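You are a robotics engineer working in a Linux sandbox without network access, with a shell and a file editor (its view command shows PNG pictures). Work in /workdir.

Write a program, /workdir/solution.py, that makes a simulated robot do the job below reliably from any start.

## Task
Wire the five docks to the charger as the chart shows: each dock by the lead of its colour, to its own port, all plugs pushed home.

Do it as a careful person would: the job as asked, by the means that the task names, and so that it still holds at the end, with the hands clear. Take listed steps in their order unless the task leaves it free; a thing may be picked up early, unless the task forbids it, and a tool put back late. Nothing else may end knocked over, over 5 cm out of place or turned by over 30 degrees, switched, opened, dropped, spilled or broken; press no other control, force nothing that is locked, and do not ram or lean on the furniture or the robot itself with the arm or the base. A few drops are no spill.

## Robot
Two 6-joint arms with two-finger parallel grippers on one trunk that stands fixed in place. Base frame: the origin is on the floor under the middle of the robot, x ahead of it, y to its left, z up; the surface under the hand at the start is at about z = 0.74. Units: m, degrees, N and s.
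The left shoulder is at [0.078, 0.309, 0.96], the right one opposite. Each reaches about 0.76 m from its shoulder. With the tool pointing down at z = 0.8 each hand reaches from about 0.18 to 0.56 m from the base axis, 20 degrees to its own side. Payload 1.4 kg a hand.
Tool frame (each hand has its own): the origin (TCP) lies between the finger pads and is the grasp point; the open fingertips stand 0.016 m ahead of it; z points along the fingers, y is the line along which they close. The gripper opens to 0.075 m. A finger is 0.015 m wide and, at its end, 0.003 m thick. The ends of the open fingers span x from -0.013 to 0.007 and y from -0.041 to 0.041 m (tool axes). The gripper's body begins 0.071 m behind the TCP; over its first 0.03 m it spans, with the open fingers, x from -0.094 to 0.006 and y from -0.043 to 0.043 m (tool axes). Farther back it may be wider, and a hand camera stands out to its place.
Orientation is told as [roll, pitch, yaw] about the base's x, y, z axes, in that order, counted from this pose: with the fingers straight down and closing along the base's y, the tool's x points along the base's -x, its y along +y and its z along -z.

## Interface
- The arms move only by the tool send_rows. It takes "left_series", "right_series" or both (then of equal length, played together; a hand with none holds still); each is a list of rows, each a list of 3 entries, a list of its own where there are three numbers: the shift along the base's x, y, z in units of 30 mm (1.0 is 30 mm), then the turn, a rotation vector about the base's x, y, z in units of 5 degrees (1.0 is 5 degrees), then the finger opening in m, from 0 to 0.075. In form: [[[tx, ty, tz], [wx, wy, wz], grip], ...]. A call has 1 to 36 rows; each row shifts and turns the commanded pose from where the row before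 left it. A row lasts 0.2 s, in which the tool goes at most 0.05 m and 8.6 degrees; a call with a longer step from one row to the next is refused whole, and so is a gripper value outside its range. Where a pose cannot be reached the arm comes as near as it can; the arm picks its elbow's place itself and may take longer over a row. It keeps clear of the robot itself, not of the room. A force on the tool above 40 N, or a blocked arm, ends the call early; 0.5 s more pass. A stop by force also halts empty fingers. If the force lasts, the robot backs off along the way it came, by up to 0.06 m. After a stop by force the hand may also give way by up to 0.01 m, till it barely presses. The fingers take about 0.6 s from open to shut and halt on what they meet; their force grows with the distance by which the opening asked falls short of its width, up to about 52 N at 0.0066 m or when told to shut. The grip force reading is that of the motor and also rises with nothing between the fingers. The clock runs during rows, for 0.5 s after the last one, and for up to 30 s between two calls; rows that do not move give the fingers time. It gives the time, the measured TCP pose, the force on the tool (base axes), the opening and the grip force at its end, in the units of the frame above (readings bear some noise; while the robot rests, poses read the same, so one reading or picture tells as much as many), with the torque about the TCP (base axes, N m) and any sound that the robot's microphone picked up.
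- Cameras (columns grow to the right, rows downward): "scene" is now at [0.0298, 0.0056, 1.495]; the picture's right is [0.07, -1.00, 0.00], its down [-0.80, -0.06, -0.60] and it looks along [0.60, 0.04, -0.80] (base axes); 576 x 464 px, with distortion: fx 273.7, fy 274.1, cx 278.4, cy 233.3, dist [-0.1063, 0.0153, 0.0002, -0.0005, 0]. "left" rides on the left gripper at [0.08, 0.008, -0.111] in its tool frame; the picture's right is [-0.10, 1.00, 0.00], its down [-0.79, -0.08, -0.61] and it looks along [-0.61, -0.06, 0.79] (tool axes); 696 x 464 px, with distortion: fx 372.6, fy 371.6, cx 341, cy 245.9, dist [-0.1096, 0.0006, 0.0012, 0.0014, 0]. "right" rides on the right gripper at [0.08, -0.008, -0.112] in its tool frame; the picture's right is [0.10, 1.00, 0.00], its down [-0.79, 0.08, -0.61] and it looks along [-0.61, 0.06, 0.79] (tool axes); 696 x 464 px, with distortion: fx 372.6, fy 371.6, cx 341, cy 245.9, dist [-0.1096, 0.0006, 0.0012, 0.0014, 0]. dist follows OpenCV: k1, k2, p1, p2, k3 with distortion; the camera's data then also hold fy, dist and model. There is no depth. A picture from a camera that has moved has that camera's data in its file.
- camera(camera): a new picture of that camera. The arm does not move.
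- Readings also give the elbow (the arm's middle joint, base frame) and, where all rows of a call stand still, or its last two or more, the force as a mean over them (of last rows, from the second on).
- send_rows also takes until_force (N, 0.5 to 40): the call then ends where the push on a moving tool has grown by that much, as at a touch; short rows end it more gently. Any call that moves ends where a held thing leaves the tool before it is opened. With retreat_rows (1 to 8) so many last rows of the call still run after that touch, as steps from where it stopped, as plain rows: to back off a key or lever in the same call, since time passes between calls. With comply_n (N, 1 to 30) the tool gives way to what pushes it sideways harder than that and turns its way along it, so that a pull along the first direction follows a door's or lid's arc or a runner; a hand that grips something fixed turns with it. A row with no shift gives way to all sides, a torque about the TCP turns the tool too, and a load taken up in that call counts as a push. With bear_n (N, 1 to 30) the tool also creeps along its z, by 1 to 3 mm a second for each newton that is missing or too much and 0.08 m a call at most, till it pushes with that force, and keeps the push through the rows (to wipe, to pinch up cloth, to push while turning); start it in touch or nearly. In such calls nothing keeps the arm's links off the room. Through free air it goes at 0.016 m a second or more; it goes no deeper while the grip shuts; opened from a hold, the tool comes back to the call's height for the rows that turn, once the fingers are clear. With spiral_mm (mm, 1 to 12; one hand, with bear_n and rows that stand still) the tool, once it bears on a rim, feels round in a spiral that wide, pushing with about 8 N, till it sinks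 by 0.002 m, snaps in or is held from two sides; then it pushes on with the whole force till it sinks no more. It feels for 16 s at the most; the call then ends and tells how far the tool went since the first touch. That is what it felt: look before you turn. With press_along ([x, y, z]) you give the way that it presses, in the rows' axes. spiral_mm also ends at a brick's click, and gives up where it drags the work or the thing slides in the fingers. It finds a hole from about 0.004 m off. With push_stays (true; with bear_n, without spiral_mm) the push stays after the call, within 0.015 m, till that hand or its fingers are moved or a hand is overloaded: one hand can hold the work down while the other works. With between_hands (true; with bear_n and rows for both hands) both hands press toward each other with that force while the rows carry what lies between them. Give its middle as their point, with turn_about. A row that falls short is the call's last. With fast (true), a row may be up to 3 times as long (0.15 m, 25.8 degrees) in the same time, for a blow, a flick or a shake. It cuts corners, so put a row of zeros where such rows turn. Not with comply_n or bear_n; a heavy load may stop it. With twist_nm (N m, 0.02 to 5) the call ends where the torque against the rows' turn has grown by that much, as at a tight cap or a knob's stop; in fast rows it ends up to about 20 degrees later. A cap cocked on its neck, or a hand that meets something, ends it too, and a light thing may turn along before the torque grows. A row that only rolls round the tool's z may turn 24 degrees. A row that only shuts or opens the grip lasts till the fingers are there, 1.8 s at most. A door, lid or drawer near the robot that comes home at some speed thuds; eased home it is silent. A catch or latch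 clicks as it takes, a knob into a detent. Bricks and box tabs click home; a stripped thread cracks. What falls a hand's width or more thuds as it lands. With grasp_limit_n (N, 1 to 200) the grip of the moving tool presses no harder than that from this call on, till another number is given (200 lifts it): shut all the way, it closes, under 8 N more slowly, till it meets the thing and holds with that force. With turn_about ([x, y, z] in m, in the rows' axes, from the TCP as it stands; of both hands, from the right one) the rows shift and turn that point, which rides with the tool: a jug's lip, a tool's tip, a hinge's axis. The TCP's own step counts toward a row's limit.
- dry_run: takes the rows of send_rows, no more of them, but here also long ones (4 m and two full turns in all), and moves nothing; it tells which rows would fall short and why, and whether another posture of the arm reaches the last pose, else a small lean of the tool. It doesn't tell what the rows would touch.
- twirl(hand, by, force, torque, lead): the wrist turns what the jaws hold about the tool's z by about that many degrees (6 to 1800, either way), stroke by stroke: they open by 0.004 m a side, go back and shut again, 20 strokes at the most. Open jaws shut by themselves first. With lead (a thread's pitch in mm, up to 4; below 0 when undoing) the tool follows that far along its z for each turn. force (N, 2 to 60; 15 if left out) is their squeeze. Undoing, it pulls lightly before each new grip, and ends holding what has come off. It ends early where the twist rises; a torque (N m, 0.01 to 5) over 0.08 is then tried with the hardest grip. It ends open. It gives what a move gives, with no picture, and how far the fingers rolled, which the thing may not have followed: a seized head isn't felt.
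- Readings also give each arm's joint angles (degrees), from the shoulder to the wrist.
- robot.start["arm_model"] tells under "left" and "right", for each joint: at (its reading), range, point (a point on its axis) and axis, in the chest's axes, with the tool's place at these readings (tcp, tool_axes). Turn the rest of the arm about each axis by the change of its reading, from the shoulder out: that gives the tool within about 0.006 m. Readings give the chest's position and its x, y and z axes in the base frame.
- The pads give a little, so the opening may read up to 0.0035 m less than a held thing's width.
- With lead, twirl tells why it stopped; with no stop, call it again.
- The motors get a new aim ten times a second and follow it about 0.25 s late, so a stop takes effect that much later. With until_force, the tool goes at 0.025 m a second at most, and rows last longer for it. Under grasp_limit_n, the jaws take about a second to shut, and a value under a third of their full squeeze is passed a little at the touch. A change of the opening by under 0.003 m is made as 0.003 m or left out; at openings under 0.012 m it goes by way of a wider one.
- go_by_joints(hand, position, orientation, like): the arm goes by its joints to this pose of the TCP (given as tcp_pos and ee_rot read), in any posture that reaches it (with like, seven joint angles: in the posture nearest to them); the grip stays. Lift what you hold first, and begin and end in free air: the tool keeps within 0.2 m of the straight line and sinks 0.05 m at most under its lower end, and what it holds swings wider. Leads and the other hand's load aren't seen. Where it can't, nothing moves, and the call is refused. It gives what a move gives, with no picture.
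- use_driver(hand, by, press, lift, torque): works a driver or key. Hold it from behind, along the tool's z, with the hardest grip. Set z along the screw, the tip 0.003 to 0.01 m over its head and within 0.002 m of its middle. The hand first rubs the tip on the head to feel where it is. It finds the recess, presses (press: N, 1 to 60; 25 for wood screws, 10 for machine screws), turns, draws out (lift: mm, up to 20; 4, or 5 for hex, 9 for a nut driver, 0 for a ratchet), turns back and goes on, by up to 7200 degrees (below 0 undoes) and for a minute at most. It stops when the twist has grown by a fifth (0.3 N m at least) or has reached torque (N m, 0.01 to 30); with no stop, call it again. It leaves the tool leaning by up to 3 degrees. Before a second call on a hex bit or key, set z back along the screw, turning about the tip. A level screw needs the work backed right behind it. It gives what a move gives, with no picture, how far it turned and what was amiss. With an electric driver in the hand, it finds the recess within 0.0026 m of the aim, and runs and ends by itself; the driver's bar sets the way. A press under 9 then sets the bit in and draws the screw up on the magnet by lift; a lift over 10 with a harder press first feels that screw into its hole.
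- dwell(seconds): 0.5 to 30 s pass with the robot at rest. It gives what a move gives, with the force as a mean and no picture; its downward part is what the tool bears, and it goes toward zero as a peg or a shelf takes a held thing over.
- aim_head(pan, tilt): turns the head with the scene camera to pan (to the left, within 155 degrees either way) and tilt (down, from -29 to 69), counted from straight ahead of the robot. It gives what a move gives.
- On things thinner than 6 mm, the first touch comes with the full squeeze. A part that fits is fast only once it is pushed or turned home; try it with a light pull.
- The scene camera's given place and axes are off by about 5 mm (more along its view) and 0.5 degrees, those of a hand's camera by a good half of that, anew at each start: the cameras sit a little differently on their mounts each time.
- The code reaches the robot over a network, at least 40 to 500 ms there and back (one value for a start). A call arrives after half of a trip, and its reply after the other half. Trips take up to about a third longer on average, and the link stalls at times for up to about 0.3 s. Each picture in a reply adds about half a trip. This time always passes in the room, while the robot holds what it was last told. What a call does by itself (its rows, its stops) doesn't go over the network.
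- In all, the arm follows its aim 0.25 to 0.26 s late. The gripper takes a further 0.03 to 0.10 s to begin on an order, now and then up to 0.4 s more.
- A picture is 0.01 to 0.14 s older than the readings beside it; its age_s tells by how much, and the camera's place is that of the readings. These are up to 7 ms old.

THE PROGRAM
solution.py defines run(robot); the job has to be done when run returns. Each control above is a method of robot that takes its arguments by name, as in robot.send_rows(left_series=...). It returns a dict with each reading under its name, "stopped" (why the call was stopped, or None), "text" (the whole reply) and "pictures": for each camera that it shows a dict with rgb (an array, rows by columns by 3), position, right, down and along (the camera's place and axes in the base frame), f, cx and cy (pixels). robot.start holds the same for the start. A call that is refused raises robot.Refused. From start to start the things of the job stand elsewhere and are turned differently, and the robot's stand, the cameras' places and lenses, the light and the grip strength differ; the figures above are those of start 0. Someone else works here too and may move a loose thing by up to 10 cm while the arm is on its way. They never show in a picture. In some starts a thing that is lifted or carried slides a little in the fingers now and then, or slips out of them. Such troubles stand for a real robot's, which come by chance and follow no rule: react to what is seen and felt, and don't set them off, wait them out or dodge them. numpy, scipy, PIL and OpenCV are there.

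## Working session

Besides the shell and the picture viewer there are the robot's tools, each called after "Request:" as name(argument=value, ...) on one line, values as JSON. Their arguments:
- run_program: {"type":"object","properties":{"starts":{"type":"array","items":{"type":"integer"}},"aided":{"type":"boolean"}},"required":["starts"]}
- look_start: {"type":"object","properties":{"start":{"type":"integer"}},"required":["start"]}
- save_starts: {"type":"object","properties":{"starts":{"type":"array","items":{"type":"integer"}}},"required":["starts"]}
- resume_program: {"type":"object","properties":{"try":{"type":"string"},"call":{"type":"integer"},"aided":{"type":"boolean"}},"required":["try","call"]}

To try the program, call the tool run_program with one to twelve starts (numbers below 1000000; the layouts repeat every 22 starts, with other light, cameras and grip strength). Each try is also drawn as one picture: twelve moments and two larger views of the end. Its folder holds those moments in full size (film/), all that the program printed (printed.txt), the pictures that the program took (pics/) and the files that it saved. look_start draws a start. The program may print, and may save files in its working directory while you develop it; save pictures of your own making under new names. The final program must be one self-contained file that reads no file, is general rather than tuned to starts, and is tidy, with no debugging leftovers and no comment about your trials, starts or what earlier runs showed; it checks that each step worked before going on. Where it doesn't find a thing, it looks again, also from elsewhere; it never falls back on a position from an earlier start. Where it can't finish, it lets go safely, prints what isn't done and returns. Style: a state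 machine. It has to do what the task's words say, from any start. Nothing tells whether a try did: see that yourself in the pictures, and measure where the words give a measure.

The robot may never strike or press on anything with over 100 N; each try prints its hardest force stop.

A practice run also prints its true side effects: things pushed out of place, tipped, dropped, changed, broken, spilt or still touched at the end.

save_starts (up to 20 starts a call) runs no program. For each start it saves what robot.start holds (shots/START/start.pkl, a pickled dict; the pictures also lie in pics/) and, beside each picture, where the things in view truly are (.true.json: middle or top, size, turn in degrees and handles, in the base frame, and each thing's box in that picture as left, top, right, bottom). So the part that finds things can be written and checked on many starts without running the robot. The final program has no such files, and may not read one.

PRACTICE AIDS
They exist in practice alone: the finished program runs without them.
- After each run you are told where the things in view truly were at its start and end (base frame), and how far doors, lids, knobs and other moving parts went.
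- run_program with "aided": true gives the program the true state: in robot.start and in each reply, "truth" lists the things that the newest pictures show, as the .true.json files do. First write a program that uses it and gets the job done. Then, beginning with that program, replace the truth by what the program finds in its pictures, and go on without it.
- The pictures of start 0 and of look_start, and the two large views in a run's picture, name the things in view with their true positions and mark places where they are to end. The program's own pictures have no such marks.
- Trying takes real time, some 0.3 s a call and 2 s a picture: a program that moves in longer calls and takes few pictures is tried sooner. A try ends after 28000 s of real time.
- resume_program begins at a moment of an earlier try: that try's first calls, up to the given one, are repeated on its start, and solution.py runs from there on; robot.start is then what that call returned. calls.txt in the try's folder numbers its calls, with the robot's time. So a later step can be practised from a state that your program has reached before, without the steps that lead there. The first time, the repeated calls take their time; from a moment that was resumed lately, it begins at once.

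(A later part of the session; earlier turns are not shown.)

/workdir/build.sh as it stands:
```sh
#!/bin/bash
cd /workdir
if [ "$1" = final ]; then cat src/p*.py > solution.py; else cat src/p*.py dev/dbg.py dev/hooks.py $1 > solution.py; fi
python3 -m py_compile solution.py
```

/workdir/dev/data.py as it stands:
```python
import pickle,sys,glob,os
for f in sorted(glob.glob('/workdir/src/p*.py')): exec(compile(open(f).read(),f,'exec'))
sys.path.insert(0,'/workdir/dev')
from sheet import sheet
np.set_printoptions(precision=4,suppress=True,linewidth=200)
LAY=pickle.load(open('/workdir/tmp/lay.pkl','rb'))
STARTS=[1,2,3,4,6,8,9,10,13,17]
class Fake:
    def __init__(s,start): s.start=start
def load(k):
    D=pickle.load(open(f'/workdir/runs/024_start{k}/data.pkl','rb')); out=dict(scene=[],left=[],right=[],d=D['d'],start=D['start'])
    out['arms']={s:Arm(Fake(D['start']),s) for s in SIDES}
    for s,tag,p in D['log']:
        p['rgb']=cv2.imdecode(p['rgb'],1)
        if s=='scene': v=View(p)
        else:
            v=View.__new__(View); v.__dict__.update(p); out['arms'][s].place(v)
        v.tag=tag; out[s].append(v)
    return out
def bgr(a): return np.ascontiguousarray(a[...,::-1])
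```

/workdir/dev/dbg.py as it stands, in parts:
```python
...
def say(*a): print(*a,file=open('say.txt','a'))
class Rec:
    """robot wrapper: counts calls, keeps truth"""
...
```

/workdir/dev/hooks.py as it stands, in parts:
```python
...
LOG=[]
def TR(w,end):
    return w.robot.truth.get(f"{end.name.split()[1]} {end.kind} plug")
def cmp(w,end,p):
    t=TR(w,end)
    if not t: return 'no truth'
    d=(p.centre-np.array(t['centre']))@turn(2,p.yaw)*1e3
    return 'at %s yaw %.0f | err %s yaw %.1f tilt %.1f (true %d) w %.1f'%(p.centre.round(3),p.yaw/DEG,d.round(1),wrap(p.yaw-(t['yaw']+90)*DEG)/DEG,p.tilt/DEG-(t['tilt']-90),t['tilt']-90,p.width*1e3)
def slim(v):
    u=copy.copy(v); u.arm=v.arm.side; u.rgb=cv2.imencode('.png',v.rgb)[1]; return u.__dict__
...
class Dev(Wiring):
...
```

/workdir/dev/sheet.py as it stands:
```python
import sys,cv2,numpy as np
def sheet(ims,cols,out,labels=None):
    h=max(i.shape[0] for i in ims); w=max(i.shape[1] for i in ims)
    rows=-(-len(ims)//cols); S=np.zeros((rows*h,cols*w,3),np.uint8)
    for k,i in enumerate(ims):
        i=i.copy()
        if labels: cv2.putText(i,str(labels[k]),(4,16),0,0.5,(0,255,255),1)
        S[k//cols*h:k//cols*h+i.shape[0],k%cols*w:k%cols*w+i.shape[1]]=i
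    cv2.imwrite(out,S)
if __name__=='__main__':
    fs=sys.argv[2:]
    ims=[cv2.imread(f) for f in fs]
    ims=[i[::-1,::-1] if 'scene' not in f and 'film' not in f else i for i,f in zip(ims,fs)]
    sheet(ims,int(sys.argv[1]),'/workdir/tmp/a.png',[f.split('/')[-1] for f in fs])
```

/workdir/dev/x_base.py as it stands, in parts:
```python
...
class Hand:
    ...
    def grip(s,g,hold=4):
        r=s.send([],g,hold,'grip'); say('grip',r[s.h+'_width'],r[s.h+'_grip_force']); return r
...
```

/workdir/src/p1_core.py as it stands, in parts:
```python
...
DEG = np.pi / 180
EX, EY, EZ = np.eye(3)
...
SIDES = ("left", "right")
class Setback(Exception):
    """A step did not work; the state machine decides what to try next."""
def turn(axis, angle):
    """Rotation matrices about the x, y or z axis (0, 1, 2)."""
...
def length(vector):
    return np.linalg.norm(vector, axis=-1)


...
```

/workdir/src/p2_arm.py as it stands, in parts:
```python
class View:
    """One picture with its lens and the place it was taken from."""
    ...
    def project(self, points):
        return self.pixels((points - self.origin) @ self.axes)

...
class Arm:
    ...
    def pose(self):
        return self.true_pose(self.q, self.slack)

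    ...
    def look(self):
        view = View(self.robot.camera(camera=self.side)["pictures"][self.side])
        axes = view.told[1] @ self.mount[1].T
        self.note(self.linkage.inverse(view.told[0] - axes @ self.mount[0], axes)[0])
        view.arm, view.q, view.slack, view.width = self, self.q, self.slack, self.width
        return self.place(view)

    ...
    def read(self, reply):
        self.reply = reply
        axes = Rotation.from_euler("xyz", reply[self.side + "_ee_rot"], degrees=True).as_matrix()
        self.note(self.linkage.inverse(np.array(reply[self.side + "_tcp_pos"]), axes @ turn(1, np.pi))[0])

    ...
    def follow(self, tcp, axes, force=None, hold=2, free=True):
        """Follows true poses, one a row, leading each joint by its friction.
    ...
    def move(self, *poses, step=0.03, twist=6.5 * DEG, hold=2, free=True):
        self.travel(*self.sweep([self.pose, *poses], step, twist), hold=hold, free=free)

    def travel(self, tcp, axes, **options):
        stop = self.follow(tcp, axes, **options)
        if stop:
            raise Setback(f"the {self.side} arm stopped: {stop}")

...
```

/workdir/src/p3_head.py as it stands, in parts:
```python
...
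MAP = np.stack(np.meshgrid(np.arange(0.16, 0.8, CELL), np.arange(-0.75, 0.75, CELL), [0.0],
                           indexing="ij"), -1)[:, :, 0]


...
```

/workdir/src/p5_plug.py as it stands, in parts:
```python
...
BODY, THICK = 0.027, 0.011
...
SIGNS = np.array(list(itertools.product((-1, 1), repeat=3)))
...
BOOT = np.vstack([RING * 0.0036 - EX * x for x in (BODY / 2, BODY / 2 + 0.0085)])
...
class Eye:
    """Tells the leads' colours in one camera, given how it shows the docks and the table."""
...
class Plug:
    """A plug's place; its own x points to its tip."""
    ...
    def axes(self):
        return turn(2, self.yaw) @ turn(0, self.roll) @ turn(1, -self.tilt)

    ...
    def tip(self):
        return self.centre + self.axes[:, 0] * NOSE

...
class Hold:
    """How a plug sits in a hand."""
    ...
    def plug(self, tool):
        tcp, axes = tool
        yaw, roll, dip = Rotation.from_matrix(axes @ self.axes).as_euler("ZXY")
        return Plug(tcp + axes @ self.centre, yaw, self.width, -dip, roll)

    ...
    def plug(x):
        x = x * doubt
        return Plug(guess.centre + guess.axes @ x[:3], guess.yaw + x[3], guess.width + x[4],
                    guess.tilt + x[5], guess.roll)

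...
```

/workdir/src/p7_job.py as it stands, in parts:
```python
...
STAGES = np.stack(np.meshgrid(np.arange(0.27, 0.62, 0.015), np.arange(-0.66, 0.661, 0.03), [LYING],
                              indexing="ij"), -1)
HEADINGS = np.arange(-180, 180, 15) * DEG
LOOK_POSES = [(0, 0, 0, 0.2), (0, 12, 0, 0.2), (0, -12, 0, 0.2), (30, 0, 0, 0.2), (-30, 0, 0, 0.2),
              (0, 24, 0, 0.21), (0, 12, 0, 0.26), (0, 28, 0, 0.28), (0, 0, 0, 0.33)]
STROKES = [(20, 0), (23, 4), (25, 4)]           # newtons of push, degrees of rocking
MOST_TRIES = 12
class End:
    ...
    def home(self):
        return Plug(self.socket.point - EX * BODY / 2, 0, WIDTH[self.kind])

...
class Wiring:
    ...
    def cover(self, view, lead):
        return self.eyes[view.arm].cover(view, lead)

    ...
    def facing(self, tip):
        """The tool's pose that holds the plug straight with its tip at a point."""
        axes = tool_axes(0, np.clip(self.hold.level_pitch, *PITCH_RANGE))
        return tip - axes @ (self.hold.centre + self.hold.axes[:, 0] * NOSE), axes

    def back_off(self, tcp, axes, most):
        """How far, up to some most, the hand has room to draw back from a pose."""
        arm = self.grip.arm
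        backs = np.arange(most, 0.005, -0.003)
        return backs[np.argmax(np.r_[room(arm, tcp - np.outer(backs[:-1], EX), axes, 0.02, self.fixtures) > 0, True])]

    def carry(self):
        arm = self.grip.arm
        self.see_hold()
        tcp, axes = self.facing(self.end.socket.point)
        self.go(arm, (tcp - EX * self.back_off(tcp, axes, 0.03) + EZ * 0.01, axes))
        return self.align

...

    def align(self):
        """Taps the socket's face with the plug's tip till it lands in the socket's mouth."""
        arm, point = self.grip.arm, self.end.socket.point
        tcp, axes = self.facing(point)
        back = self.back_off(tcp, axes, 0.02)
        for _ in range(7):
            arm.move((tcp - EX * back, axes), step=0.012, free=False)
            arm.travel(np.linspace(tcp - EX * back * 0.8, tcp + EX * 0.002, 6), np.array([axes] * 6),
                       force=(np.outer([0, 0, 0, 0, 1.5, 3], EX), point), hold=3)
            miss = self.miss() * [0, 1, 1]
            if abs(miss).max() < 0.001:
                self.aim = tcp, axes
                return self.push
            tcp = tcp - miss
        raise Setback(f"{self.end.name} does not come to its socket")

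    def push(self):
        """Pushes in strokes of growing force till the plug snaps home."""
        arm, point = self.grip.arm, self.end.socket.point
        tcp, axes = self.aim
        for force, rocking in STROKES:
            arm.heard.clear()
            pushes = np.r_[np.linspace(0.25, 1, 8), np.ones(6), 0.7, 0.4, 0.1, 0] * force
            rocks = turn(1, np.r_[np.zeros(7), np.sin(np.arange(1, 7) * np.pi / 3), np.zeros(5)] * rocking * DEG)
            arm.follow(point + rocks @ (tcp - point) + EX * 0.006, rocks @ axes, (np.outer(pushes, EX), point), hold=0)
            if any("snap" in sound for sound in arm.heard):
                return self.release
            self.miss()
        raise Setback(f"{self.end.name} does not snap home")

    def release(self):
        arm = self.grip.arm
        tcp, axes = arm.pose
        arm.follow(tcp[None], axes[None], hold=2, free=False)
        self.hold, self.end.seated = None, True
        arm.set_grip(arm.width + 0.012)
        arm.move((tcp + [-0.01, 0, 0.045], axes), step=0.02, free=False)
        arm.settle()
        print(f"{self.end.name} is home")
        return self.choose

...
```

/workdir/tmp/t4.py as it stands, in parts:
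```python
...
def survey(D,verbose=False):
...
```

```bash
cd /workdir && cat >> dev/data.py <<'E'
def loadlog(run):
    D=pickle.load(open(f'/workdir/runs/{run}/log.pkl','rb'))
    D['arms']={s:Arm(Fake(D['start']),s) for s in SIDES}
    for s in SIDES: D['arms'][s].model=D['models'][s]
    D['eye']={}
    for k,e in D.get('eyes',{}).items():
        D['eye'][k]=Eye.__new__(Eye); D['eye'][k].__dict__.update(e)
    def mk(d):
        p=Plug.__new__(Plug); p.__dict__.update(d); return p
    for r in D['log']:
        v=View.__new__(View); v.__dict__.update(r['view']); v.rgb=cv2.imdecode(v.rgb,1); r['side']=v.arm; v.arm=D['arms'].get(v.arm); r['view']=v
        for k in('guess','plug'):
            if k in r: r[k]=mk(r[k])
    return D
def crop(v,point,half=60,z=4,img=None,plugs=()):
    img=v.rgb if img is None else img
    c=v.project(point).round().astype(int)
    M=np.array([[z,0,-z*(c[0]-half)],[0,z,-z*(c[1]-half)]],float)
    out=cv2.warpAffine(img,M,(2*half*z,2*half*z),flags=cv2.INTER_CUBIC)
    out=bgr(out) if out.ndim==3 else cv2.cvtColor((out.clip(0,1)*255).astype(np.uint8),cv2.COLOR_GRAY2BGR)
    for p,col in plugs:
        for part in (SIGNS*np.array([BODY,p.width,THICK])/2,BOOT):
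            uv=(v.project(p.centre+part@p.axes.T)-c+half)*z
            cv2.polylines(out,[cv2.convexHull(uv.round().astype(np.int32))],True,col,1)
    return out
E
cat > tmp/u1.py <<'E'
exec(open('/workdir/dev/data.py').read())
D=loadlog(sys.argv[1]); ns=list(map(int,sys.argv[2:])); ims=[];lab=[]
for r in D['log']:
    if r['n'] in ns:
        v=r['view']; p=r.get('plug',r['guess']); cov=D['eye'][r['side']].cover(v,r['lead'])
        ims+= [crop(v,p.centre,60,3),crop(v,p.centre,60,3,cov,[(p,(0,0,255))])]; lab+=[r['n']]*2
sheet(ims,4,'/workdir/tmp/a.png',lab)
E
python3 tmp/u1.py 028_start0 69 73 77 86 106 116 139 158
```

```text
(no output)
```

View /workdir/tmp/a.png

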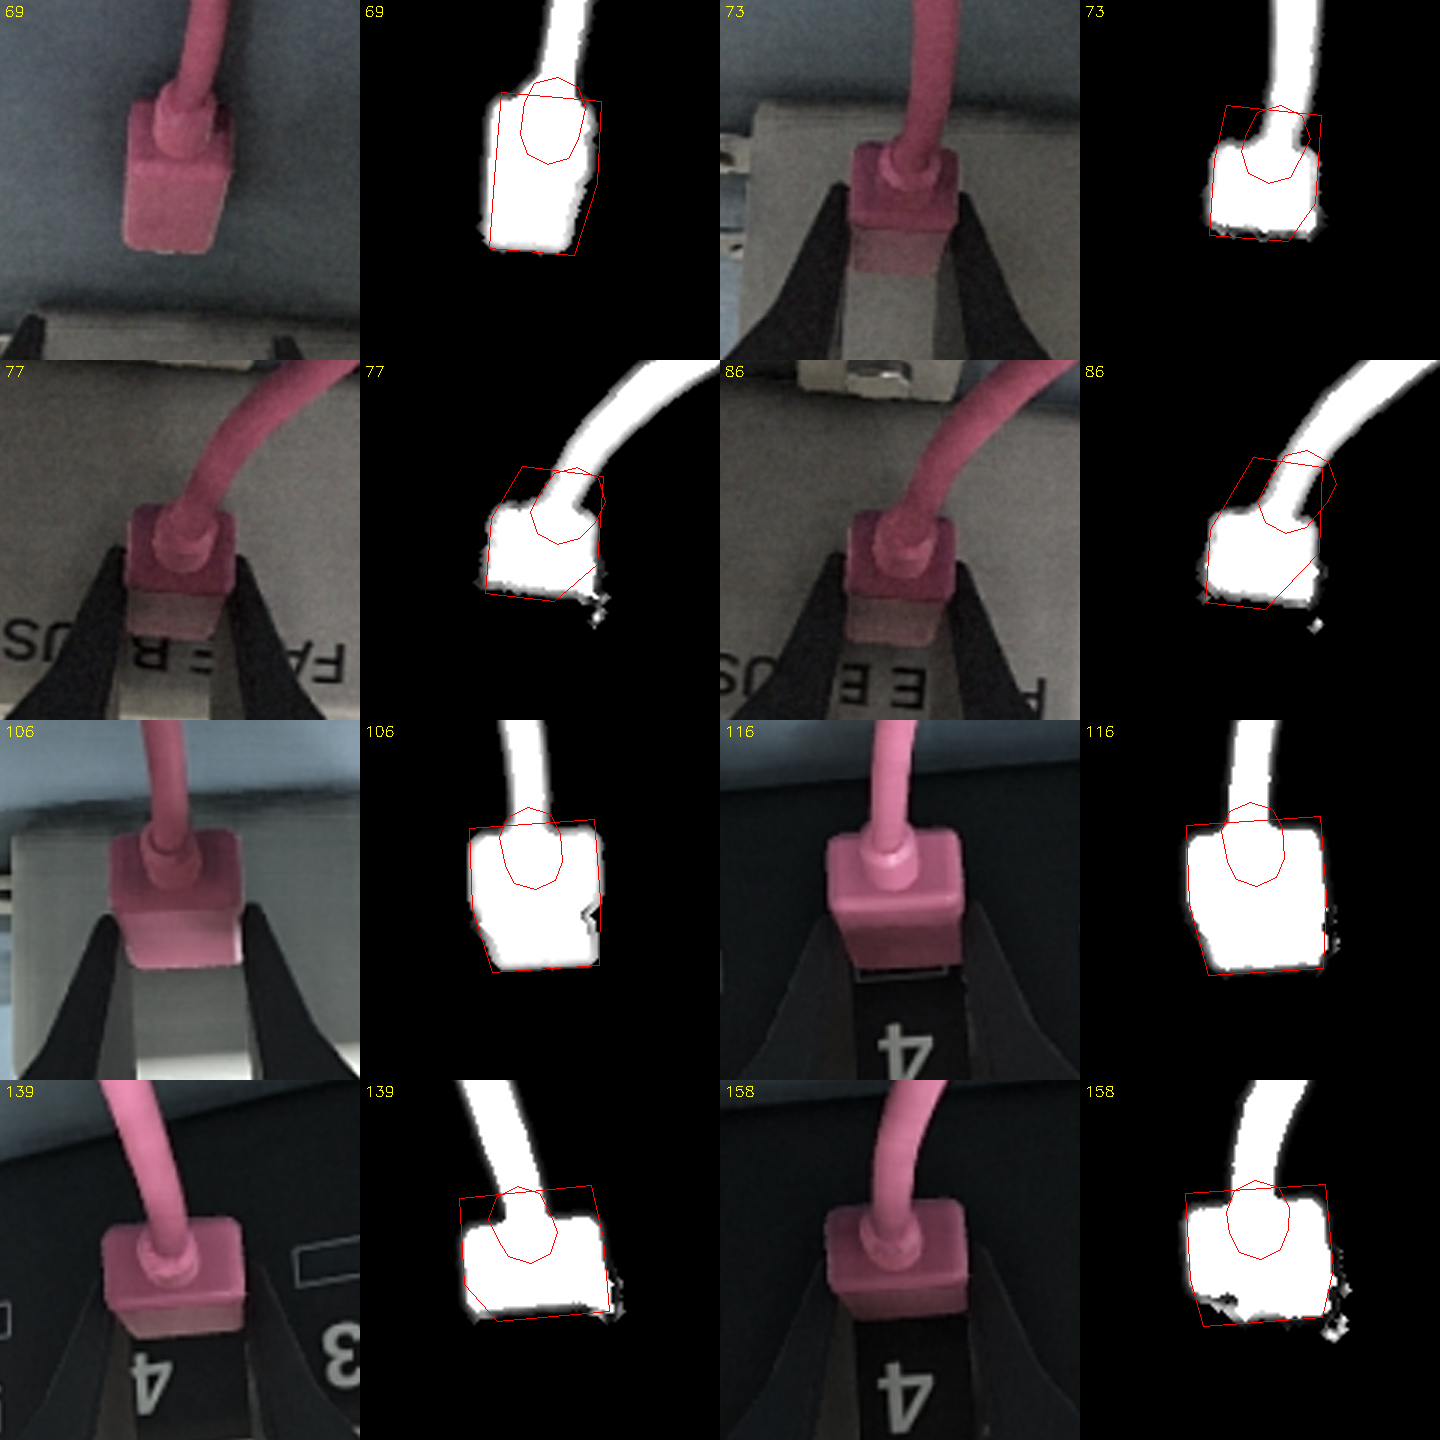

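```bash
cd /workdir && cat > dev/ed.py <<'E'
def sub(f,a,b,n=1):
    f='/workdir/'+f; s=open(f).read(); assert a in s,(f,a); open(f,'w').write(s.replace(a,b,n))
def between(f,a,b,new):
    f='/workdir/'+f; s=open(f).read(); i=s.index(a); j=s.index(b,i+1) if b else len(s); open(f,'w').write(s[:i]+new+s[j:])
E
python3 - <<'E'
exec(open('/workdir/dev/ed.py').read())
J='src/p7_job.py'
sub(J,'''                              indexing="ij"), -1)
HEADINGS''','''                              indexing="ij"), -1)[:, :, 0]
HEADINGS''')
sub(J,'STROKES = [(20, 0), (23, 4), (25, 4)] ','STROKES = [(18, 3), (21, 4), (24, 4)] ')
between(J,'    def align(self)','    def release(self)','''    def align(self):
        """Taps the socket's face with the plug's tip till it lands in the socket's mouth."""
        arm, point = self.grip.arm, self.end.socket.point
        tcp, axes = self.facing(point)
        back = self.back_off(tcp, axes, 0.02)
        for tap in range(10):
            arm.move((tcp - EX * back, axes), step=0.012, free=False)
            arm.travel(np.linspace(tcp - EX * back * 0.8, tcp + EX * 0.002, 6), np.array([axes] * 6),
                       force=(np.outer([0, 0, 0, 0, 1, 2.5], EX), point), hold=3)
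            miss = self.miss() * [0, 1, 1]
            if abs(miss).max() < 0.001 + 0.00005 * tap:
                self.aim = tcp, axes
                return self.push
            if tap == 0:
                short = np.clip(arm.pose[0][0] - tcp[0], -0.005, 0.005)
                miss -= short * (EX + EZ * 0.7 * (short > 0))
            tcp = tcp - miss * (1 if abs(miss).max() > 0.003 else 0.7)
        raise Setback(f"{self.end.name} does not come to its socket")

    def push(self):
        """Pushes in strokes of growing force till the plug snaps home."""
        arm, point = self.grip.arm, self.end.socket.point
        tcp, axes = self.aim
        mouth = self.hold.plug(arm.pose).tip[0]
        for force, rocking in STROKES:
            arm.heard.clear()
            self.strokes += 1
            pushes = np.r_[np.linspace(0.25, 1, 8), np.ones(6), 0.7, 0.4, 0.1, 0] * force
            rocks = turn(1, np.r_[np.zeros(7), np.sin(np.arange(1, 7) * np.pi / 3), np.zeros(5)] * rocking * DEG)
            arm.follow(point + rocks @ (tcp - point) + EX * 0.006, rocks @ axes, (np.outer(pushes, EX), point), hold=0)
            if any("snap" in sound for sound in arm.heard):
                return self.release
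            if abs(self.miss()[1:]).max() > 0.002 and self.hold.plug(arm.pose).tip[0] < mouth + 0.003:
                break
        if self.strokes < 7:
            return self.align
        raise Setback(f"{self.end.name} does not snap home")

''')
sub(J,'''        self.see_hold()
        tcp, axes = self.facing(self.end.socket.point)
''','''        self.see_hold()
        self.strokes = 0
        tcp, axes = self.facing(self.end.socket.point)
''')
E
cat > dev/cheat.py <<'E'

class Cheat(Dev):
    def see_hold(self):
        view=self.grip.arm.look(); t=TR(self,self.end); p=self.hold.plug(view.tool)
        LOG.append(dict(view=slim(view),guess=p.__dict__.copy(),lead=self.end.lead,kind=self.end.kind,truth=t,n=self.robot.n,held=True,socket=self.end.socket.point))
        say('    hold #%d'%self.robot.n,cmp(self,self.end,p))
        p.tilt=(t['tilt']-90)*DEG; self.hold=Hold(p,view.tool)
        return view,p
    def miss(self):
        try: Dev.miss(self)
        except Setback as e: say('   (miss failed)',e)
        t=TR(self,self.end); tip=np.array(t['centre'])+0.023*np.array([1,np.sin((t['yaw']+90)*DEG),np.sin((t['tilt']-90)*DEG)])
        c=self.survey.ports[2].point-[.565,-.005,0]; D=np.r_[np.round(c[:2]/.05)*.05,0]
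        S=np.array([[.485,.38],[.485,.29],[.565,-.25],[.485,-.39],[.485,-.48]]+[[.565,.067-.036*k] for k in range(5)])
        S=np.c_[S,[.774]*10]+D
        return (tip-S[length(S-self.end.socket.point).argmin()])*0.99
def run(robot):
    Cheat(Rec(robot)).run()
E
./build.sh dev/cheat.py
```

```text
(no output)
```

Request:
run_program(starts=[0,1,2,3], aided=true)

```text
start 0: the program crashed; ended at 132 s after 63 calls; force stops 0; side effects: none; picture: runs/029_start0/film.png
truly, at the start (base frame, m): blue lead middle [0.449, -0.026, 0.743]; blue flat plug middle [0.45, 0.218, 0.745], turned -1.0 degrees; blue small plug middle [0.456, -0.27, 0.746], turned -178.0 degrees; green lead middle [0.451, -0.186, 0.744]; green flat plug middle [0.519, 0.048, 0.746], turned -17.0 degrees; green small plug middle [0.393, -0.422, 0.745], turned 166.0 degrees; pink lead middle [0.514, -0.037, 0.742]; pink flat plug middle [0.516, 0.209, 0.745], turned 0.0 degrees; pink small plug middle [0.511, -0.283, 0.745], turned 180.0 degrees; yellow lead middle [0.332, -0.012, 0.742]; yellow flat plug middle [0.344, 0.234, 0.745], turned -3.0 degrees; yellow small plug middle [0.32, -0.258, 0.745], turned 177.0 degrees; red lead middle [0.389, -0.079, 0.742]; red flat plug middle [0.402, 0.167, 0.745], turned -3.0 degrees; red small plug middle [0.377, -0.323, 0.745], turned 177.0 degrees; cordless toothbrush middle [0.533, 0.38, 0.883], turned -90.0 degrees
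truly, at the end (base frame, m): blue lead middle [0.449, -0.026, 0.743]; blue flat plug middle [0.45, 0.218, 0.745], turned -1.0 degrees; blue small plug middle [0.456, -0.27, 0.746], turned -178.0 degrees; green lead middle [0.451, -0.186, 0.744]; green flat plug middle [0.519, 0.048, 0.746], turned -17.0 degrees; green small plug middle [0.393, -0.422, 0.745], turned 166.0 degrees; pink lead middle [0.514, -0.037, 0.742]; pink flat plug middle [0.516, 0.209, 0.745], turned 0.0 degrees; pink small plug middle [0.511, -0.283, 0.745], turned 180.0 degrees; yellow lead middle [0.332, -0.012, 0.742]; yellow flat plug middle [0.344, 0.234, 0.745], turned -3.0 degrees; yellow small plug middle [0.32, -0.258, 0.745], turned 177.0 degrees; red lead middle [0.389, -0.079, 0.742]; red flat plug middle [0.402, 0.167, 0.745], turned -3.0 degrees; red small plug middle [0.377, -0.323, 0.745], turned 177.0 degrees; cordless nail buffer middle [0.533, -0.48, 0.861], turned -90.0 degrees
Traceback (most recent call last):
  File "solution.py", line 1630, in run
    Cheat(Rec(robot)).run()
    ~~~~~~~~~~~~~~~~~~~~~^^
  File "solution.py", line 1571, in run
    try: Wiring.run(self)
         ~~~~~~~~~~^^^^^^
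  File "solution.py", line 1137, in run
    state = state()
  File "solution.py", line 1583, in g
    try: r=f()
           ~^^
  File "solution.py", line 1247, in read_chart
    self.eyes[arm] = Eye(np.median(tint(faces), (0, 1, 2)), np.median([table_tint(v)[0] for v in views], 0), colours)
                                                                       ~~~~~~~~~~^^^
  File "solution.py", line 448, in table_tint
    colours = view.sample(view.rgb, middle[view.sees(middle)][None])[0]
              ~~~~~~~~~~~^^^^^^^^^^^^^^^^^^^^^^^^^^^^^^^^^^^^^^^^^^^
  File "solution.py", line 199, in sample
    return cv2.remap(image, uv[..., 0], uv[..., 1], smooth)
           ~~~~~~~~~^^^^^^^^^^^^^^^^^^^^^^^^^^^^^^^^^^^^^^^
cv2.error: OpenCV(4.12.0) /io/opencv/modules/imgproc/src/imgwarp.cpp:1703: error: (-215:Assertion failed) !_map1.empty() in function 'remap'

start 1: the program ran to its end; ended at 1346 s after 568 calls; force stops 2, the hardest at 46 N; side effects: none; picture: runs/029_start1/film.png
truly, at the start (base frame, m): blue lead middle [0.378, -0.005, 0.742]; blue flat plug middle [0.368, 0.24, 0.745], turned 2.0 degrees; blue small plug middle [0.388, -0.251, 0.745], turned -178.0 degrees; green lead middle [0.285, -0.116, 0.742]; green flat plug middle [0.306, 0.128, 0.745], turned -3.0 degrees; green small plug middle [0.27, -0.36, 0.745], turned 175.0 degrees; pink lead middle [0.44, -0.035, 0.742]; pink flat plug middle [0.448, 0.211, 0.745], turned -2.0 degrees; pink small plug middle [0.433, -0.281, 0.745], turned 178.0 degrees; yellow lead middle [0.292, -0.004, 0.743]; yellow flat plug middle [0.274, 0.235, 0.745], turned -3.0 degrees; yellow small plug middle [0.313, -0.243, 0.745], turned 180.0 degrees; red lead middle [0.349, -0.084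, 0.742]; red flat plug middle [0.349, 0.162, 0.745], turned 0.0 degrees; red small plug middle [0.349, -0.329, 0.745], turned -180.0 degrees; cordless flosser middle [0.483, 0.29, 0.881], turned -90.0 degrees
truly, at the end (base frame, m): blue lead middle [0.323, 0.388, 0.75]; blue flat plug middle [0.41, 0.264, 0.745], turned -138.0 degrees; blue small plug middle [0.421, 0.38, 0.774], turned -90.0 degrees; green lead middle [0.393, 0.225, 0.756]; green flat plug middle [0.501, 0.067, 0.774], turned -90.0 degrees; green small plug middle [0.42, 0.29, 0.774], turned -90.0 degrees; pink lead middle [0.392, -0.11, 0.755]; pink flat plug middle [0.5, -0.041, 0.774], turned -92.0 degrees; pink small plug middle [0.5, -0.25, 0.774], turned -89.0 degrees; yellow lead middle [0.379, -0.381, 0.751]; yellow flat plug middle [0.288, -0.19, 0.745], turned -28.0 degrees; yellow small plug middle [0.427, -0.512, 0.749], turned -4.0 degrees; red lead middle [0.351, -0.337, 0.746]; red flat plug middle [0.294, -0.119, 0.745], turned 12.0 degrees; red small plug middle [0.416, -0.484, 0.773], turned -80.0 degrees; cordless nail buffer middle [0.483, -0.48, 0.861], turned -90.0 degrees
topped: stopped in row 17 (right hand): the force on the tool passed its limit at 40 N (the readings are from after the stop); the commanded pose is now the measured one
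grasp: the blue lead's charger plug does not show where it should
grasp: the blue lead's charger plug does not show where it should
grasp: the blue lead's charger plug does not show where it should
grasp: the blue lead's charger plug does not show where it should
grasp: the blue lead's charger plug does not show where it should
locate: the blue lead's charger plug is not in view
locate: the blue lead's charger plug is not in view
locate: the blue lead's charger plug is not in view
locate: the blue lead's charger plug is not in view
locate: the blue lead's charger plug is not in view
the red lead's dock plug is home
grasp: the red lead's charger plug does not show where it should
grasp: the red lead's charger plug does not show where it should
grasp: the red lead's charger plug does not show where it should
grasp: the red lead's charger plug does not show where it should
grasp: the red lead's charger plug does not show where it should
the green lead's charger plug is home
the green lead's dock plug is home
grasp: the red lead's charger plug does not show where it should
grasp: the red lead's charger plug does not show where it should
grasp: the red lead's charger plug does not show where it should
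grasp: the red lead's charger plug does not show where it should
grasp: the red lead's charger plug does not show where it should
grasp: the fingers closed to 0.0162 m on the blue lead's dock plug
grasp: the blue lead's charger plug does not show where it should
grasp: the blue lead's charger plug does not show where it should
grasp: the blue lead's charger plug does not show where it should
grasp: the blue lead's charger plug does not show where it should
grasp: the fingers closed to 0.0157 m on the blue lead's dock plug
grasp: the blue lead's dock plug does not show where it should
carry: the left arm stopped: stopped in row 6 (left hand): the force on the tool passed its limit at 46 N (the readings are from after the stop); the commanded pose is now the measured one
the blue lead's dock plug is home
plan: no room to take the blue lead's charger plug
plan: no room to take the blue lead's charger plug
grasp: the red lead's charger plug does not show where it should
grasp: the red lead's charger plug does not show where it should
not done: the blue lead's charger plug, the red lead's charger plug

start 2: the program crashed; ended at 96 s after 55 calls; force stops 0; side effects: none; picture: runs/029_start2/film.png
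truly, at the start (base frame, m): blue lead middle [0.498, 0.06, 0.742]; blue flat plug middle [0.543, 0.302, 0.745], turned -5.0 degrees; blue small plug middle [0.452, -0.183, 0.745], turned 171.0 degrees; green lead middle [0.326, 0.146, 0.742]; green flat plug middle [0.32, 0.392, 0.745], turned 1.0 degrees; green small plug middle [0.332, -0.099, 0.745], turned -179.0 degrees; pink lead middle [0.502, 0.096, 0.743]; pink flat plug middle [0.473, 0.335, 0.745], turned 5.0 degrees; pink small plug middle [0.516, -0.142, 0.745], turned 174.0 degrees; yellow lead middle [0.365, 0.18, 0.742]; yellow flat plug middle [0.359, 0.426, 0.745], turned 1.0 degrees; yellow small plug middle [0.371, -0.066, 0.745], turned -179.0 degrees; red lead middle [0.41, 0.11, 0.742]; red flat plug middle [0.409, 0.356, 0.745], turned 0.0 degrees; red small plug middle [0.41, -0.135, 0.745], turned -180.0 degrees; cordless flosser middle [0.533, 0.44, 0.881], turned -90.0 degrees
truly, at the end (base frame, m): blue lead middle [0.498, 0.06, 0.742]; blue flat plug middle [0.543, 0.302, 0.745], turned -5.0 degrees; blue small plug middle [0.452, -0.183, 0.745], turned 171.0 degrees; green lead middle [0.326, 0.146, 0.742]; green flat plug middle [0.32, 0.392, 0.745], turned 1.0 degrees; green small plug middle [0.332, -0.099, 0.745], turned -179.0 degrees; pink lead middle [0.502, 0.096, 0.743]; pink flat plug middle [0.473, 0.335, 0.745], turned 5.0 degrees; pink small plug middle [0.516, -0.142, 0.745], turned 174.0 degrees; yellow lead middle [0.365, 0.18, 0.742]; yellow flat plug middle [0.359, 0.426, 0.745], turned 1.0 degrees; yellow small plug middle [0.371, -0.066, 0.745], turned -179.0 degrees; red lead middle [0.41, 0.11, 0.742]; red flat plug middle [0.409, 0.356, 0.745], turned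 0.0 degrees; red small plug middle [0.41, -0.135, 0.745], turned -180.0 degrees; cordless toothbrush middle [0.533, 0.53, 0.883], turned -90.0 degrees
Traceback (most recent call last):
  File "solution.py", line 1630, in run
    Cheat(Rec(robot)).run()
    ~~~~~~~~~~~~~~~~~~~~~^^
  File "solution.py", line 1571, in run
    try: Wiring.run(self)
         ~~~~~~~~~~^^^^^^
  File "solution.py", line 1137, in run
    state = state()
  File "solution.py", line 1583, in g
    try: r=f()
           ~^^
  File "solution.py", line 1247, in read_chart
    self.eyes[arm] = Eye(np.median(tint(faces), (0, 1, 2)), np.median([table_tint(v)[0] for v in views], 0), colours)
                                                                       ~~~~~~~~~~^^^
  File "solution.py", line 448, in table_tint
    colours = view.sample(view.rgb, middle[view.sees(middle)][None])[0]
              ~~~~~~~~~~~^^^^^^^^^^^^^^^^^^^^^^^^^^^^^^^^^^^^^^^^^^^
  File "solution.py", line 199, in sample
    return cv2.remap(image, uv[..., 0], uv[..., 1], smooth)
           ~~~~~~~~~^^^^^^^^^^^^^^^^^^^^^^^^^^^^^^^^^^^^^^^
cv2.error: OpenCV(4.12.0) /io/opencv/modules/imgproc/src/imgwarp.cpp:1703: error: (-215:Assertion failed) !_map1.empty() in function 'remap'

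start 3: the program ran to its end; ended at 810 s after 372 calls; force stops 0; side effects: charge green lead a on the floor; charge green lead b on the floor; picture: runs/029_start3/film.png
truly, at the start (base frame, m): blue lead middle [0.387, 0.136, 0.742]; blue flat plug middle [0.378, 0.382, 0.745], turned 2.0 degrees; blue small plug middle [0.394, -0.11, 0.745], turned -178.0 degrees; green lead middle [0.294, -0.012, 0.742]; green flat plug middle [0.288, 0.234, 0.745], turned 2.0 degrees; green small plug middle [0.301, -0.256, 0.745], turned -178.0 degrees; pink lead middle [0.442, 0.018, 0.742]; pink flat plug middle [0.457, 0.264, 0.745], turned -3.0 degrees; pink small plug middle [0.427, -0.227, 0.745], turned 177.0 degrees; yellow lead middle [0.363, 0.132, 0.745]; yellow flat plug middle [0.33, 0.368, 0.745], turned 6.0 degrees; yellow small plug middle [0.336, -0.096, 0.746], turned 162.0 degrees; red lead middle [0.361, -0.041, 0.742]; red flat plug middle [0.361, 0.197, 0.745], turned -3.0 degrees; red small plug middle [0.375, -0.28, 0.745], turned -178.0 degrees; cordless flosser middle [0.483, 0.39, 0.881], turned -90.0 degrees
truly, at the end (base frame, m): blue lead middle [0.379, 0.285, 0.764]; blue flat plug middle [0.501, 0.131, 0.774], turned -91.0 degrees; blue small plug middle [0.421, 0.48, 0.774], turned -90.0 degrees; green lead middle [0.241, 0.168, 0.033]; pink lead middle [0.383, -0.03, 0.752]; pink flat plug middle [0.5, 0.06, 0.773], turned -93.0 degrees; pink small plug middle [0.501, -0.15, 0.774], turned -90.0 degrees; yellow lead middle [0.39, -0.091, 0.759]; yellow flat plug middle [0.501, 0.095, 0.774], turned -89.0 degrees; yellow small plug middle [0.421, -0.29, 0.774], turned -91.0 degrees; red lead middle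 [0.336, 0.16, 0.743]; red flat plug middle [0.501, 0.023, 0.774], turned -91.0 degrees; cordless toothbrush middle [0.483, 0.48, 0.883], turned -90.0 degrees; cordless flosser middle [0.483, 0.39, 0.881], turned -90.0 degrees; cordless nail buffer middle [0.483, -0.38, 0.861], turned -90.0 degrees; cordless foot file middle [0.483, -0.29, 0.86], turned -90.0 degrees
chart: the blue lead joins dock 1 and port 2, from the left
chart: the green lead joins dock 2 and port 1, from the left
chart: the pink lead joins dock 3 and port 4, from the left
chart: the yellow lead joins dock 4 and port 3, from the left
chart: the red lead joins dock 5 and port 5, from the left
the pink lead's dock plug is home
the pink lead's charger plug is home
the yellow lead's dock plug is home
the yellow lead's charger plug is home
locate: the green lead's charger plug is not in view
grasp: the red lead's dock plug does not show where it should
grasp: the red lead's dock plug does not show where it should
grasp: the red lead's dock plug does not show where it should
grasp: the red lead's dock plug does not show where it should
locate: the green lead's charger plug is not in view
locate: the green lead's charger plug is not in view
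locate: the green lead's charger plug is not in view
locate: the green lead's charger plug is not in view
the green lead's dock plug is home
the red lead's charger plug is home
the blue lead's charger plug is home
the blue lead's dock plug is home
locate: the green lead's charger plug is not in view
locate: the green lead's charger plug is not in view
locate: the green lead's charger plug is not in view
locate: the green lead's charger plug is not in view
locate: the green lead's charger plug is not in view
locate: the red lead's dock plug is not in view
locate: the red lead's dock plug is not in view
locate: the red lead's dock plug is not in view
locate: the red lead's dock plug is not in view
locate: the red lead's dock plug is not in view
locate: the green lead's charger plug is not in view
locate: the green lead's charger plug is not in view
locate: the red lead's dock plug is not in view
locate: the red lead's dock plug is not in view
not done: the green lead's charger plug, the red lead's dock plug
```

```bash
cd /workdir; tail -qn1 runs/029_*/say.txt
```

```text
END calls 63 real 94 cpu 7 setbacks 0 seated 0
END calls 568 real 1758 cpu 88 setbacks 33 seated 8
END calls 55 real 72 cpu 6 setbacks 0 seated 0
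END calls 372 real 1130 cpu 47 setbacks 23 seated 8
```

```bash
cd /workdir && cat > dev/brief.py <<'E'
import sys,re
# brief.py run [from_call] [to_call]
L=open(f'/workdir/runs/{sys.argv[1]}/say.txt').read().split('\n')
lo=int(sys.argv[2]) if len(sys.argv)>2 else 0; hi=int(sys.argv[3]) if len(sys.argv)>3 else 1e9
n=0; out=''
for l in L:
    m=re.match(r'-- (\w+) #(\d+)',l)
    if m: n=int(m[2])
    if not lo<=n<=hi: continue
    l=re.sub(r"the (\w+) lead's (\w)\w+ plug",lambda m:m[1][0].upper()+{'d':'s','c':'f'}[m[2]],l)
    l=re.sub(r' +',' ',l).replace('[ ','[').replace(' ]',']')
    l=re.sub(r'stopped in row (\d+) \((\w)\w+ hand\): ',r'r\1 \2 ',l); l=re.sub(r' \(the readings.*|; the commanded.*','',l)
    if l.startswith('--'): l=re.sub(r' t=\d+.*','',l); out+='\n'+l[3:]+':'
    elif '-v' not in sys.argv and l.startswith(' hold #'): pass
    elif '-v' not in sys.argv and l.startswith(' miss'): out+=' '+re.search(r'true (\[.*?\]|None)',l)[1]
    else: out+=' '+l
print(out)
E
python3 dev/brief.py 029_start3 | cut -c1-330 | head -90
```

```text
find_layout #0:
measure_sockets #4: [[0.4347, 0.4797, 0.7742], [0.4342, 0.3896, 0.7739], [0.5137, -0.1501, 0.7738], [0.435, -0.2897, 0.774], [0.4354, -0.3798, 0.7742], [0.5146, 0.167, 0.774]] [6, 7, 8, 7, 6, 6, 8, 8, 8, 6]
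read_chart #62:
choose #63:  Ps at [0.426 -0.224 0.745] yaw -95 | err [-2.7 -1.5 0.5] yaw -2.0 tilt 0.0 (true 0) w 19.2
locate #64:  Ps at [0.428 -0.227 0.746] yaw -94 | err [-0.4 0.8 0.5] yaw -0.7 tilt 0.2 (true 0) w 12.3
plan #66:  grip right 0 flip 0 stage (array([0.45, -0.15]), -45) 
grasp #66:  refit #69 0.00 at [0.429 -0.227 0.746] yaw -93 | err [-0.3 1.8 0.5] yaw -0.0 tilt 0.1 (true 0) w 13.1 | hold [-2.7 -0.8 36.6] lp -180  width 0.0121 hold [-2.1 0. 13.4]
set_aside #72:
locate #76:  Ps at [0.446 -0.158 0.745] yaw -55 | err [0.6 1.4 -1.5] yaw -5.6 tilt 7.3 (true -8) w 12.4
plan #78:  grip right 43 0 stage None 
grasp #78:  refit #81 0.16 at [0.447 -0.157 0.745] yaw -50 | err [0.8 1.8 -2.4] yaw -1.1 tilt 5.9 (true -8) w 12.7 | hold [19.4 3. 33.8] lp 45  width 0.0121 hold [2.4 -0. 14.5]
carry #84:
align #86: [0. 2. 6.4] [2. 0. 0.4]
push #92: HEARD snap
release #93:
choose #96:  Pf at [0.458 0.276 0.745] yaw 80 | err [-3.5 3.6 0.5] yaw 1.0 tilt 0.0 (true 0) w 22.0
locate #98:  Pf at [0.462 0.279 0.746] yaw 79 | err [-0.4 -0.1 0.5] yaw -0.3 tilt -0.5 (true 0) w 16.3
plan #100:  grip left 43 0 stage None 
grasp #100:  refit #103 0.02 at [0.463 0.278 0.746] yaw 79 | err [-0.4 -0.8 1.3] yaw -0.2 tilt 0.4 (true 0) w 16.5 | hold [19.2 -0.7 32.7] lp 43  width 0.016 hold [1.9 -0. 14.2]
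carry #106:
align #108: [0. 1. 3.4] [1. -0. 0.4]
push #114: HEARD snap
release #115:
choose #118:  Ys at [0.33 -0.113 0.745] yaw -95 | err [-1.6 -1.7 -0.5] yaw 0.0 tilt 2.0 (true -2) w 16.5
locate #120:  Ys at [0.332 -0.114 0.746] yaw -95 | err [-0.8 0.4 -0.5] yaw -0.1 tilt 1.7 (true -2) w 12.5
plan #122:  grip right 0 flip 0 stage (array([0.42, -0.09]), -30) 
grasp #122:  refit #125 0.00 at [0.332 -0.114 0.747] yaw -94 | err [-0.8 0.3 0.6] yaw 0.9 tilt 1.7 (true -2) w 12.9 | hold [-3.7 -0.6 33.7] lp 179  width 0.0121 hold [-2.9 0. 11.8]
set_aside #128:
locate #132:  Ys at [0.42 -0.094 0.746] yaw -42 | err [-0.4 0.1 0.5] yaw -0.6 tilt 0.0 (true 0) w 12.1
plan #134:  grip right 43 0 stage None 
grasp #134:  refit #137 0.01 at [0.42 -0.093 0.746] yaw -42 | err [-0.4 1.1 1.] yaw -0.9 tilt -0.7 (true 0) w 12.3 | hold [19.8 1.5 33.6] lp 44  width 0.0121 hold [2.1 -0. 14.8]
carry #140:
align #142: [1. 0. 0.]
push #145: HEARD snap
release #146:
choose #149:  Yf at [0.305 0.132 0.745] yaw 80 | err [-1.4 1.2 0.5] yaw -4.0 tilt 0.0 (true 0) w 21.3
locate #151:  Yf at [0.307 0.134 0.746] yaw 83 | err [1.2 -0.8 0.5] yaw -0.9 tilt -0.6 (true 0) w 16.3
plan #153:  grip right 43 0 stage None 
grasp #153:  refit #156 0.03 at [0.306 0.134 0.747] yaw 82 | err [1.2 0.6 2.1] yaw -1.9 tilt 1.3 (true 0) w 16.0 | hold [14.4 -0.6 32.4] lp 41  width 0.0156 hold [6.1 0. 15.4]
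carry #159:
align #161: [0. -0. 4.8] [1. -0. -0.6]
push #167: HEARD snap
release #168:
choose #171:  Rs at [0.372 -0.287 0.745] yaw -95 | err [4.8 -2.1 0.5] yaw -5.0 tilt 0.0 (true 0) w 10.9
locate #173:  Rs at [0.376 -0.283 0.746] yaw -89 | err [1.1 1.3 0.5] yaw 0.7 tilt 0.0 (true 0) w 11.8
plan #175:
locate #175:  Rf at [0.339 0.196 0.746] yaw 76 | err [1.6 -2.3 0.5] yaw 0.4 tilt -0.1 (true 0) w 15.8
plan #177:  grip left 0 0 stage (array([0.3 , 0.27]), 75) tow
grasp #177:  refit #181 0.01 at [0.339 0.196 0.745] yaw 76 | err [1.6 -2.5 0.1] yaw 0.1 tilt -0.2 (true 0) w 17.0 | hold [-2. -1.1 37.9] lp 0  width 0.0175 hold [-2.7 0. 12.8]
set_aside #184:
choose #188:
locate #190: !! SETBACK Gf is not in view
recover #190:
choose #190:  Rs at [0.358 -0.195 0.745] yaw -80 | err [-12.8 -3.6 0.5] yaw -5.0 tilt 0.0 (true 0) w 7.5
locate #192:  Rs at [0.36 -0.202 0.745] yaw -88 | err [-5.4 -3.9 0.5] yaw -13.1 tilt 0.1 (true 0) w 3.7
plan #194:  grip right 0 0 stage (array([0.345, -0.33]), -60) 
grasp #194:  refit failed 0.40 at [0.36 -0.202 0.745] yaw -88 | err [-5.4 -3.9 0.5] yaw -13.1 tilt 0.1 (true 0) w 3.7 !! SETBACK Rs does not show where it should
recover #197:
choose #198:  Rs at [0.359 -0.195 0.745] yaw -80 | err [-12.3 -3.3 0.5] yaw -5.0 tilt 0.0 (true 0) w 7.6
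locate #200:  Rs at [0.36 -0.202 0.745] yaw -87 | err [-5.3 -3.8 0.5] yaw -12.4 tilt 0.1 (true 0) w 3.9
plan #202:  grip right 0 0 stage (array([0.345, -0.33]), -60) 
grasp #202:  refit failed 0.40 at [0.36 -0.202 0.745] yaw -87 | err [-5.3 -3.8 0.5] yaw -12.4 tilt 0.1 (true 0) w 3.9 !! SETBACK Rs does not show where it should
recover #205:
choose #206:  Rs at [0.359 -0.195 0.745] yaw -80 | err [-12.3 -3.4 0.5] yaw -5.0 tilt 0.0 (true 0) w 7.5
locate #208:  Rs at [0.361 -0.203 0.745] yaw -84 | err [-4.2 -3. 0.5] yaw -8.6 tilt 0.2 (true 0) w 5.2
plan #210:  grip right 0 0 stage (array([0.345, -0.33]), -60) 
grasp #210:  refit failed 0.35 at [0.361 -0.203 0.745] yaw -84 | err [-4.2 -3. 0.5] yaw -8.6 tilt 0.2 (true 0) w 5.2 !! SETBACK Rs does not show where it should
recover #213:
choose #214:  Rs at [0.359 -0.196 0.745] yaw -80 | err [-12.1 -3.3 0.5] yaw -5.0 tilt 0.0 (true 0) w 7.5
locate #216:  Rs at [0.36 -0.202 0.745] yaw -88 | err [-5.1 -3.6 0.5] yaw -12.7 tilt 0.1 (true 0) w 3.8
plan #218:  grip right 0 0 stage (array([0.345, -0.33]), -60) 
grasp #218:  refit failed 0.38 at [0.36 -0.202 0.745] yaw -88 | err [-5.1 -3.6 0.5] yaw -12.7 tilt 0.1 (true 0) w 3.8 !! SETBACK Rs does not show where it should
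recover #221:
choose #222:
locate #224: !! SETBACK Gf is not in view
recover #224:
choose #224:
locate #226: !! SETBACK Gf is not in view
recover #226:
choose #226:
locate #228: !! SETBACK Gf is not in view
recover #228:
choose #228:
locate #230: !! SETBACK Gf is not in view
recover #230:
choose #230:  Gs at [0.299 -0.255 0.745] yaw -85 | err [-2. -1.4 0.5] yaw 3.0 tilt 0.0 (true 0) w 13.4
locate #232:  Gs at [0.302 -0.258 0.746] yaw -88 | err [0.6 1. 0.5] yaw -0.3 tilt 0.0 (true 0) w 12.1
plan #234:  grip left 43 0 stage None 
grasp #234:  refit #238 0.15 at [0.3 -0.258 0.747] yaw -88 | err [0.6 -0.6 1.6] yaw -0.1 tilt 1.1 (true 0) w 11.5 | hold [17.9 -0.7 32.2] lp 42  width 0.0121 hold [4.5 -0. 15.4]
```

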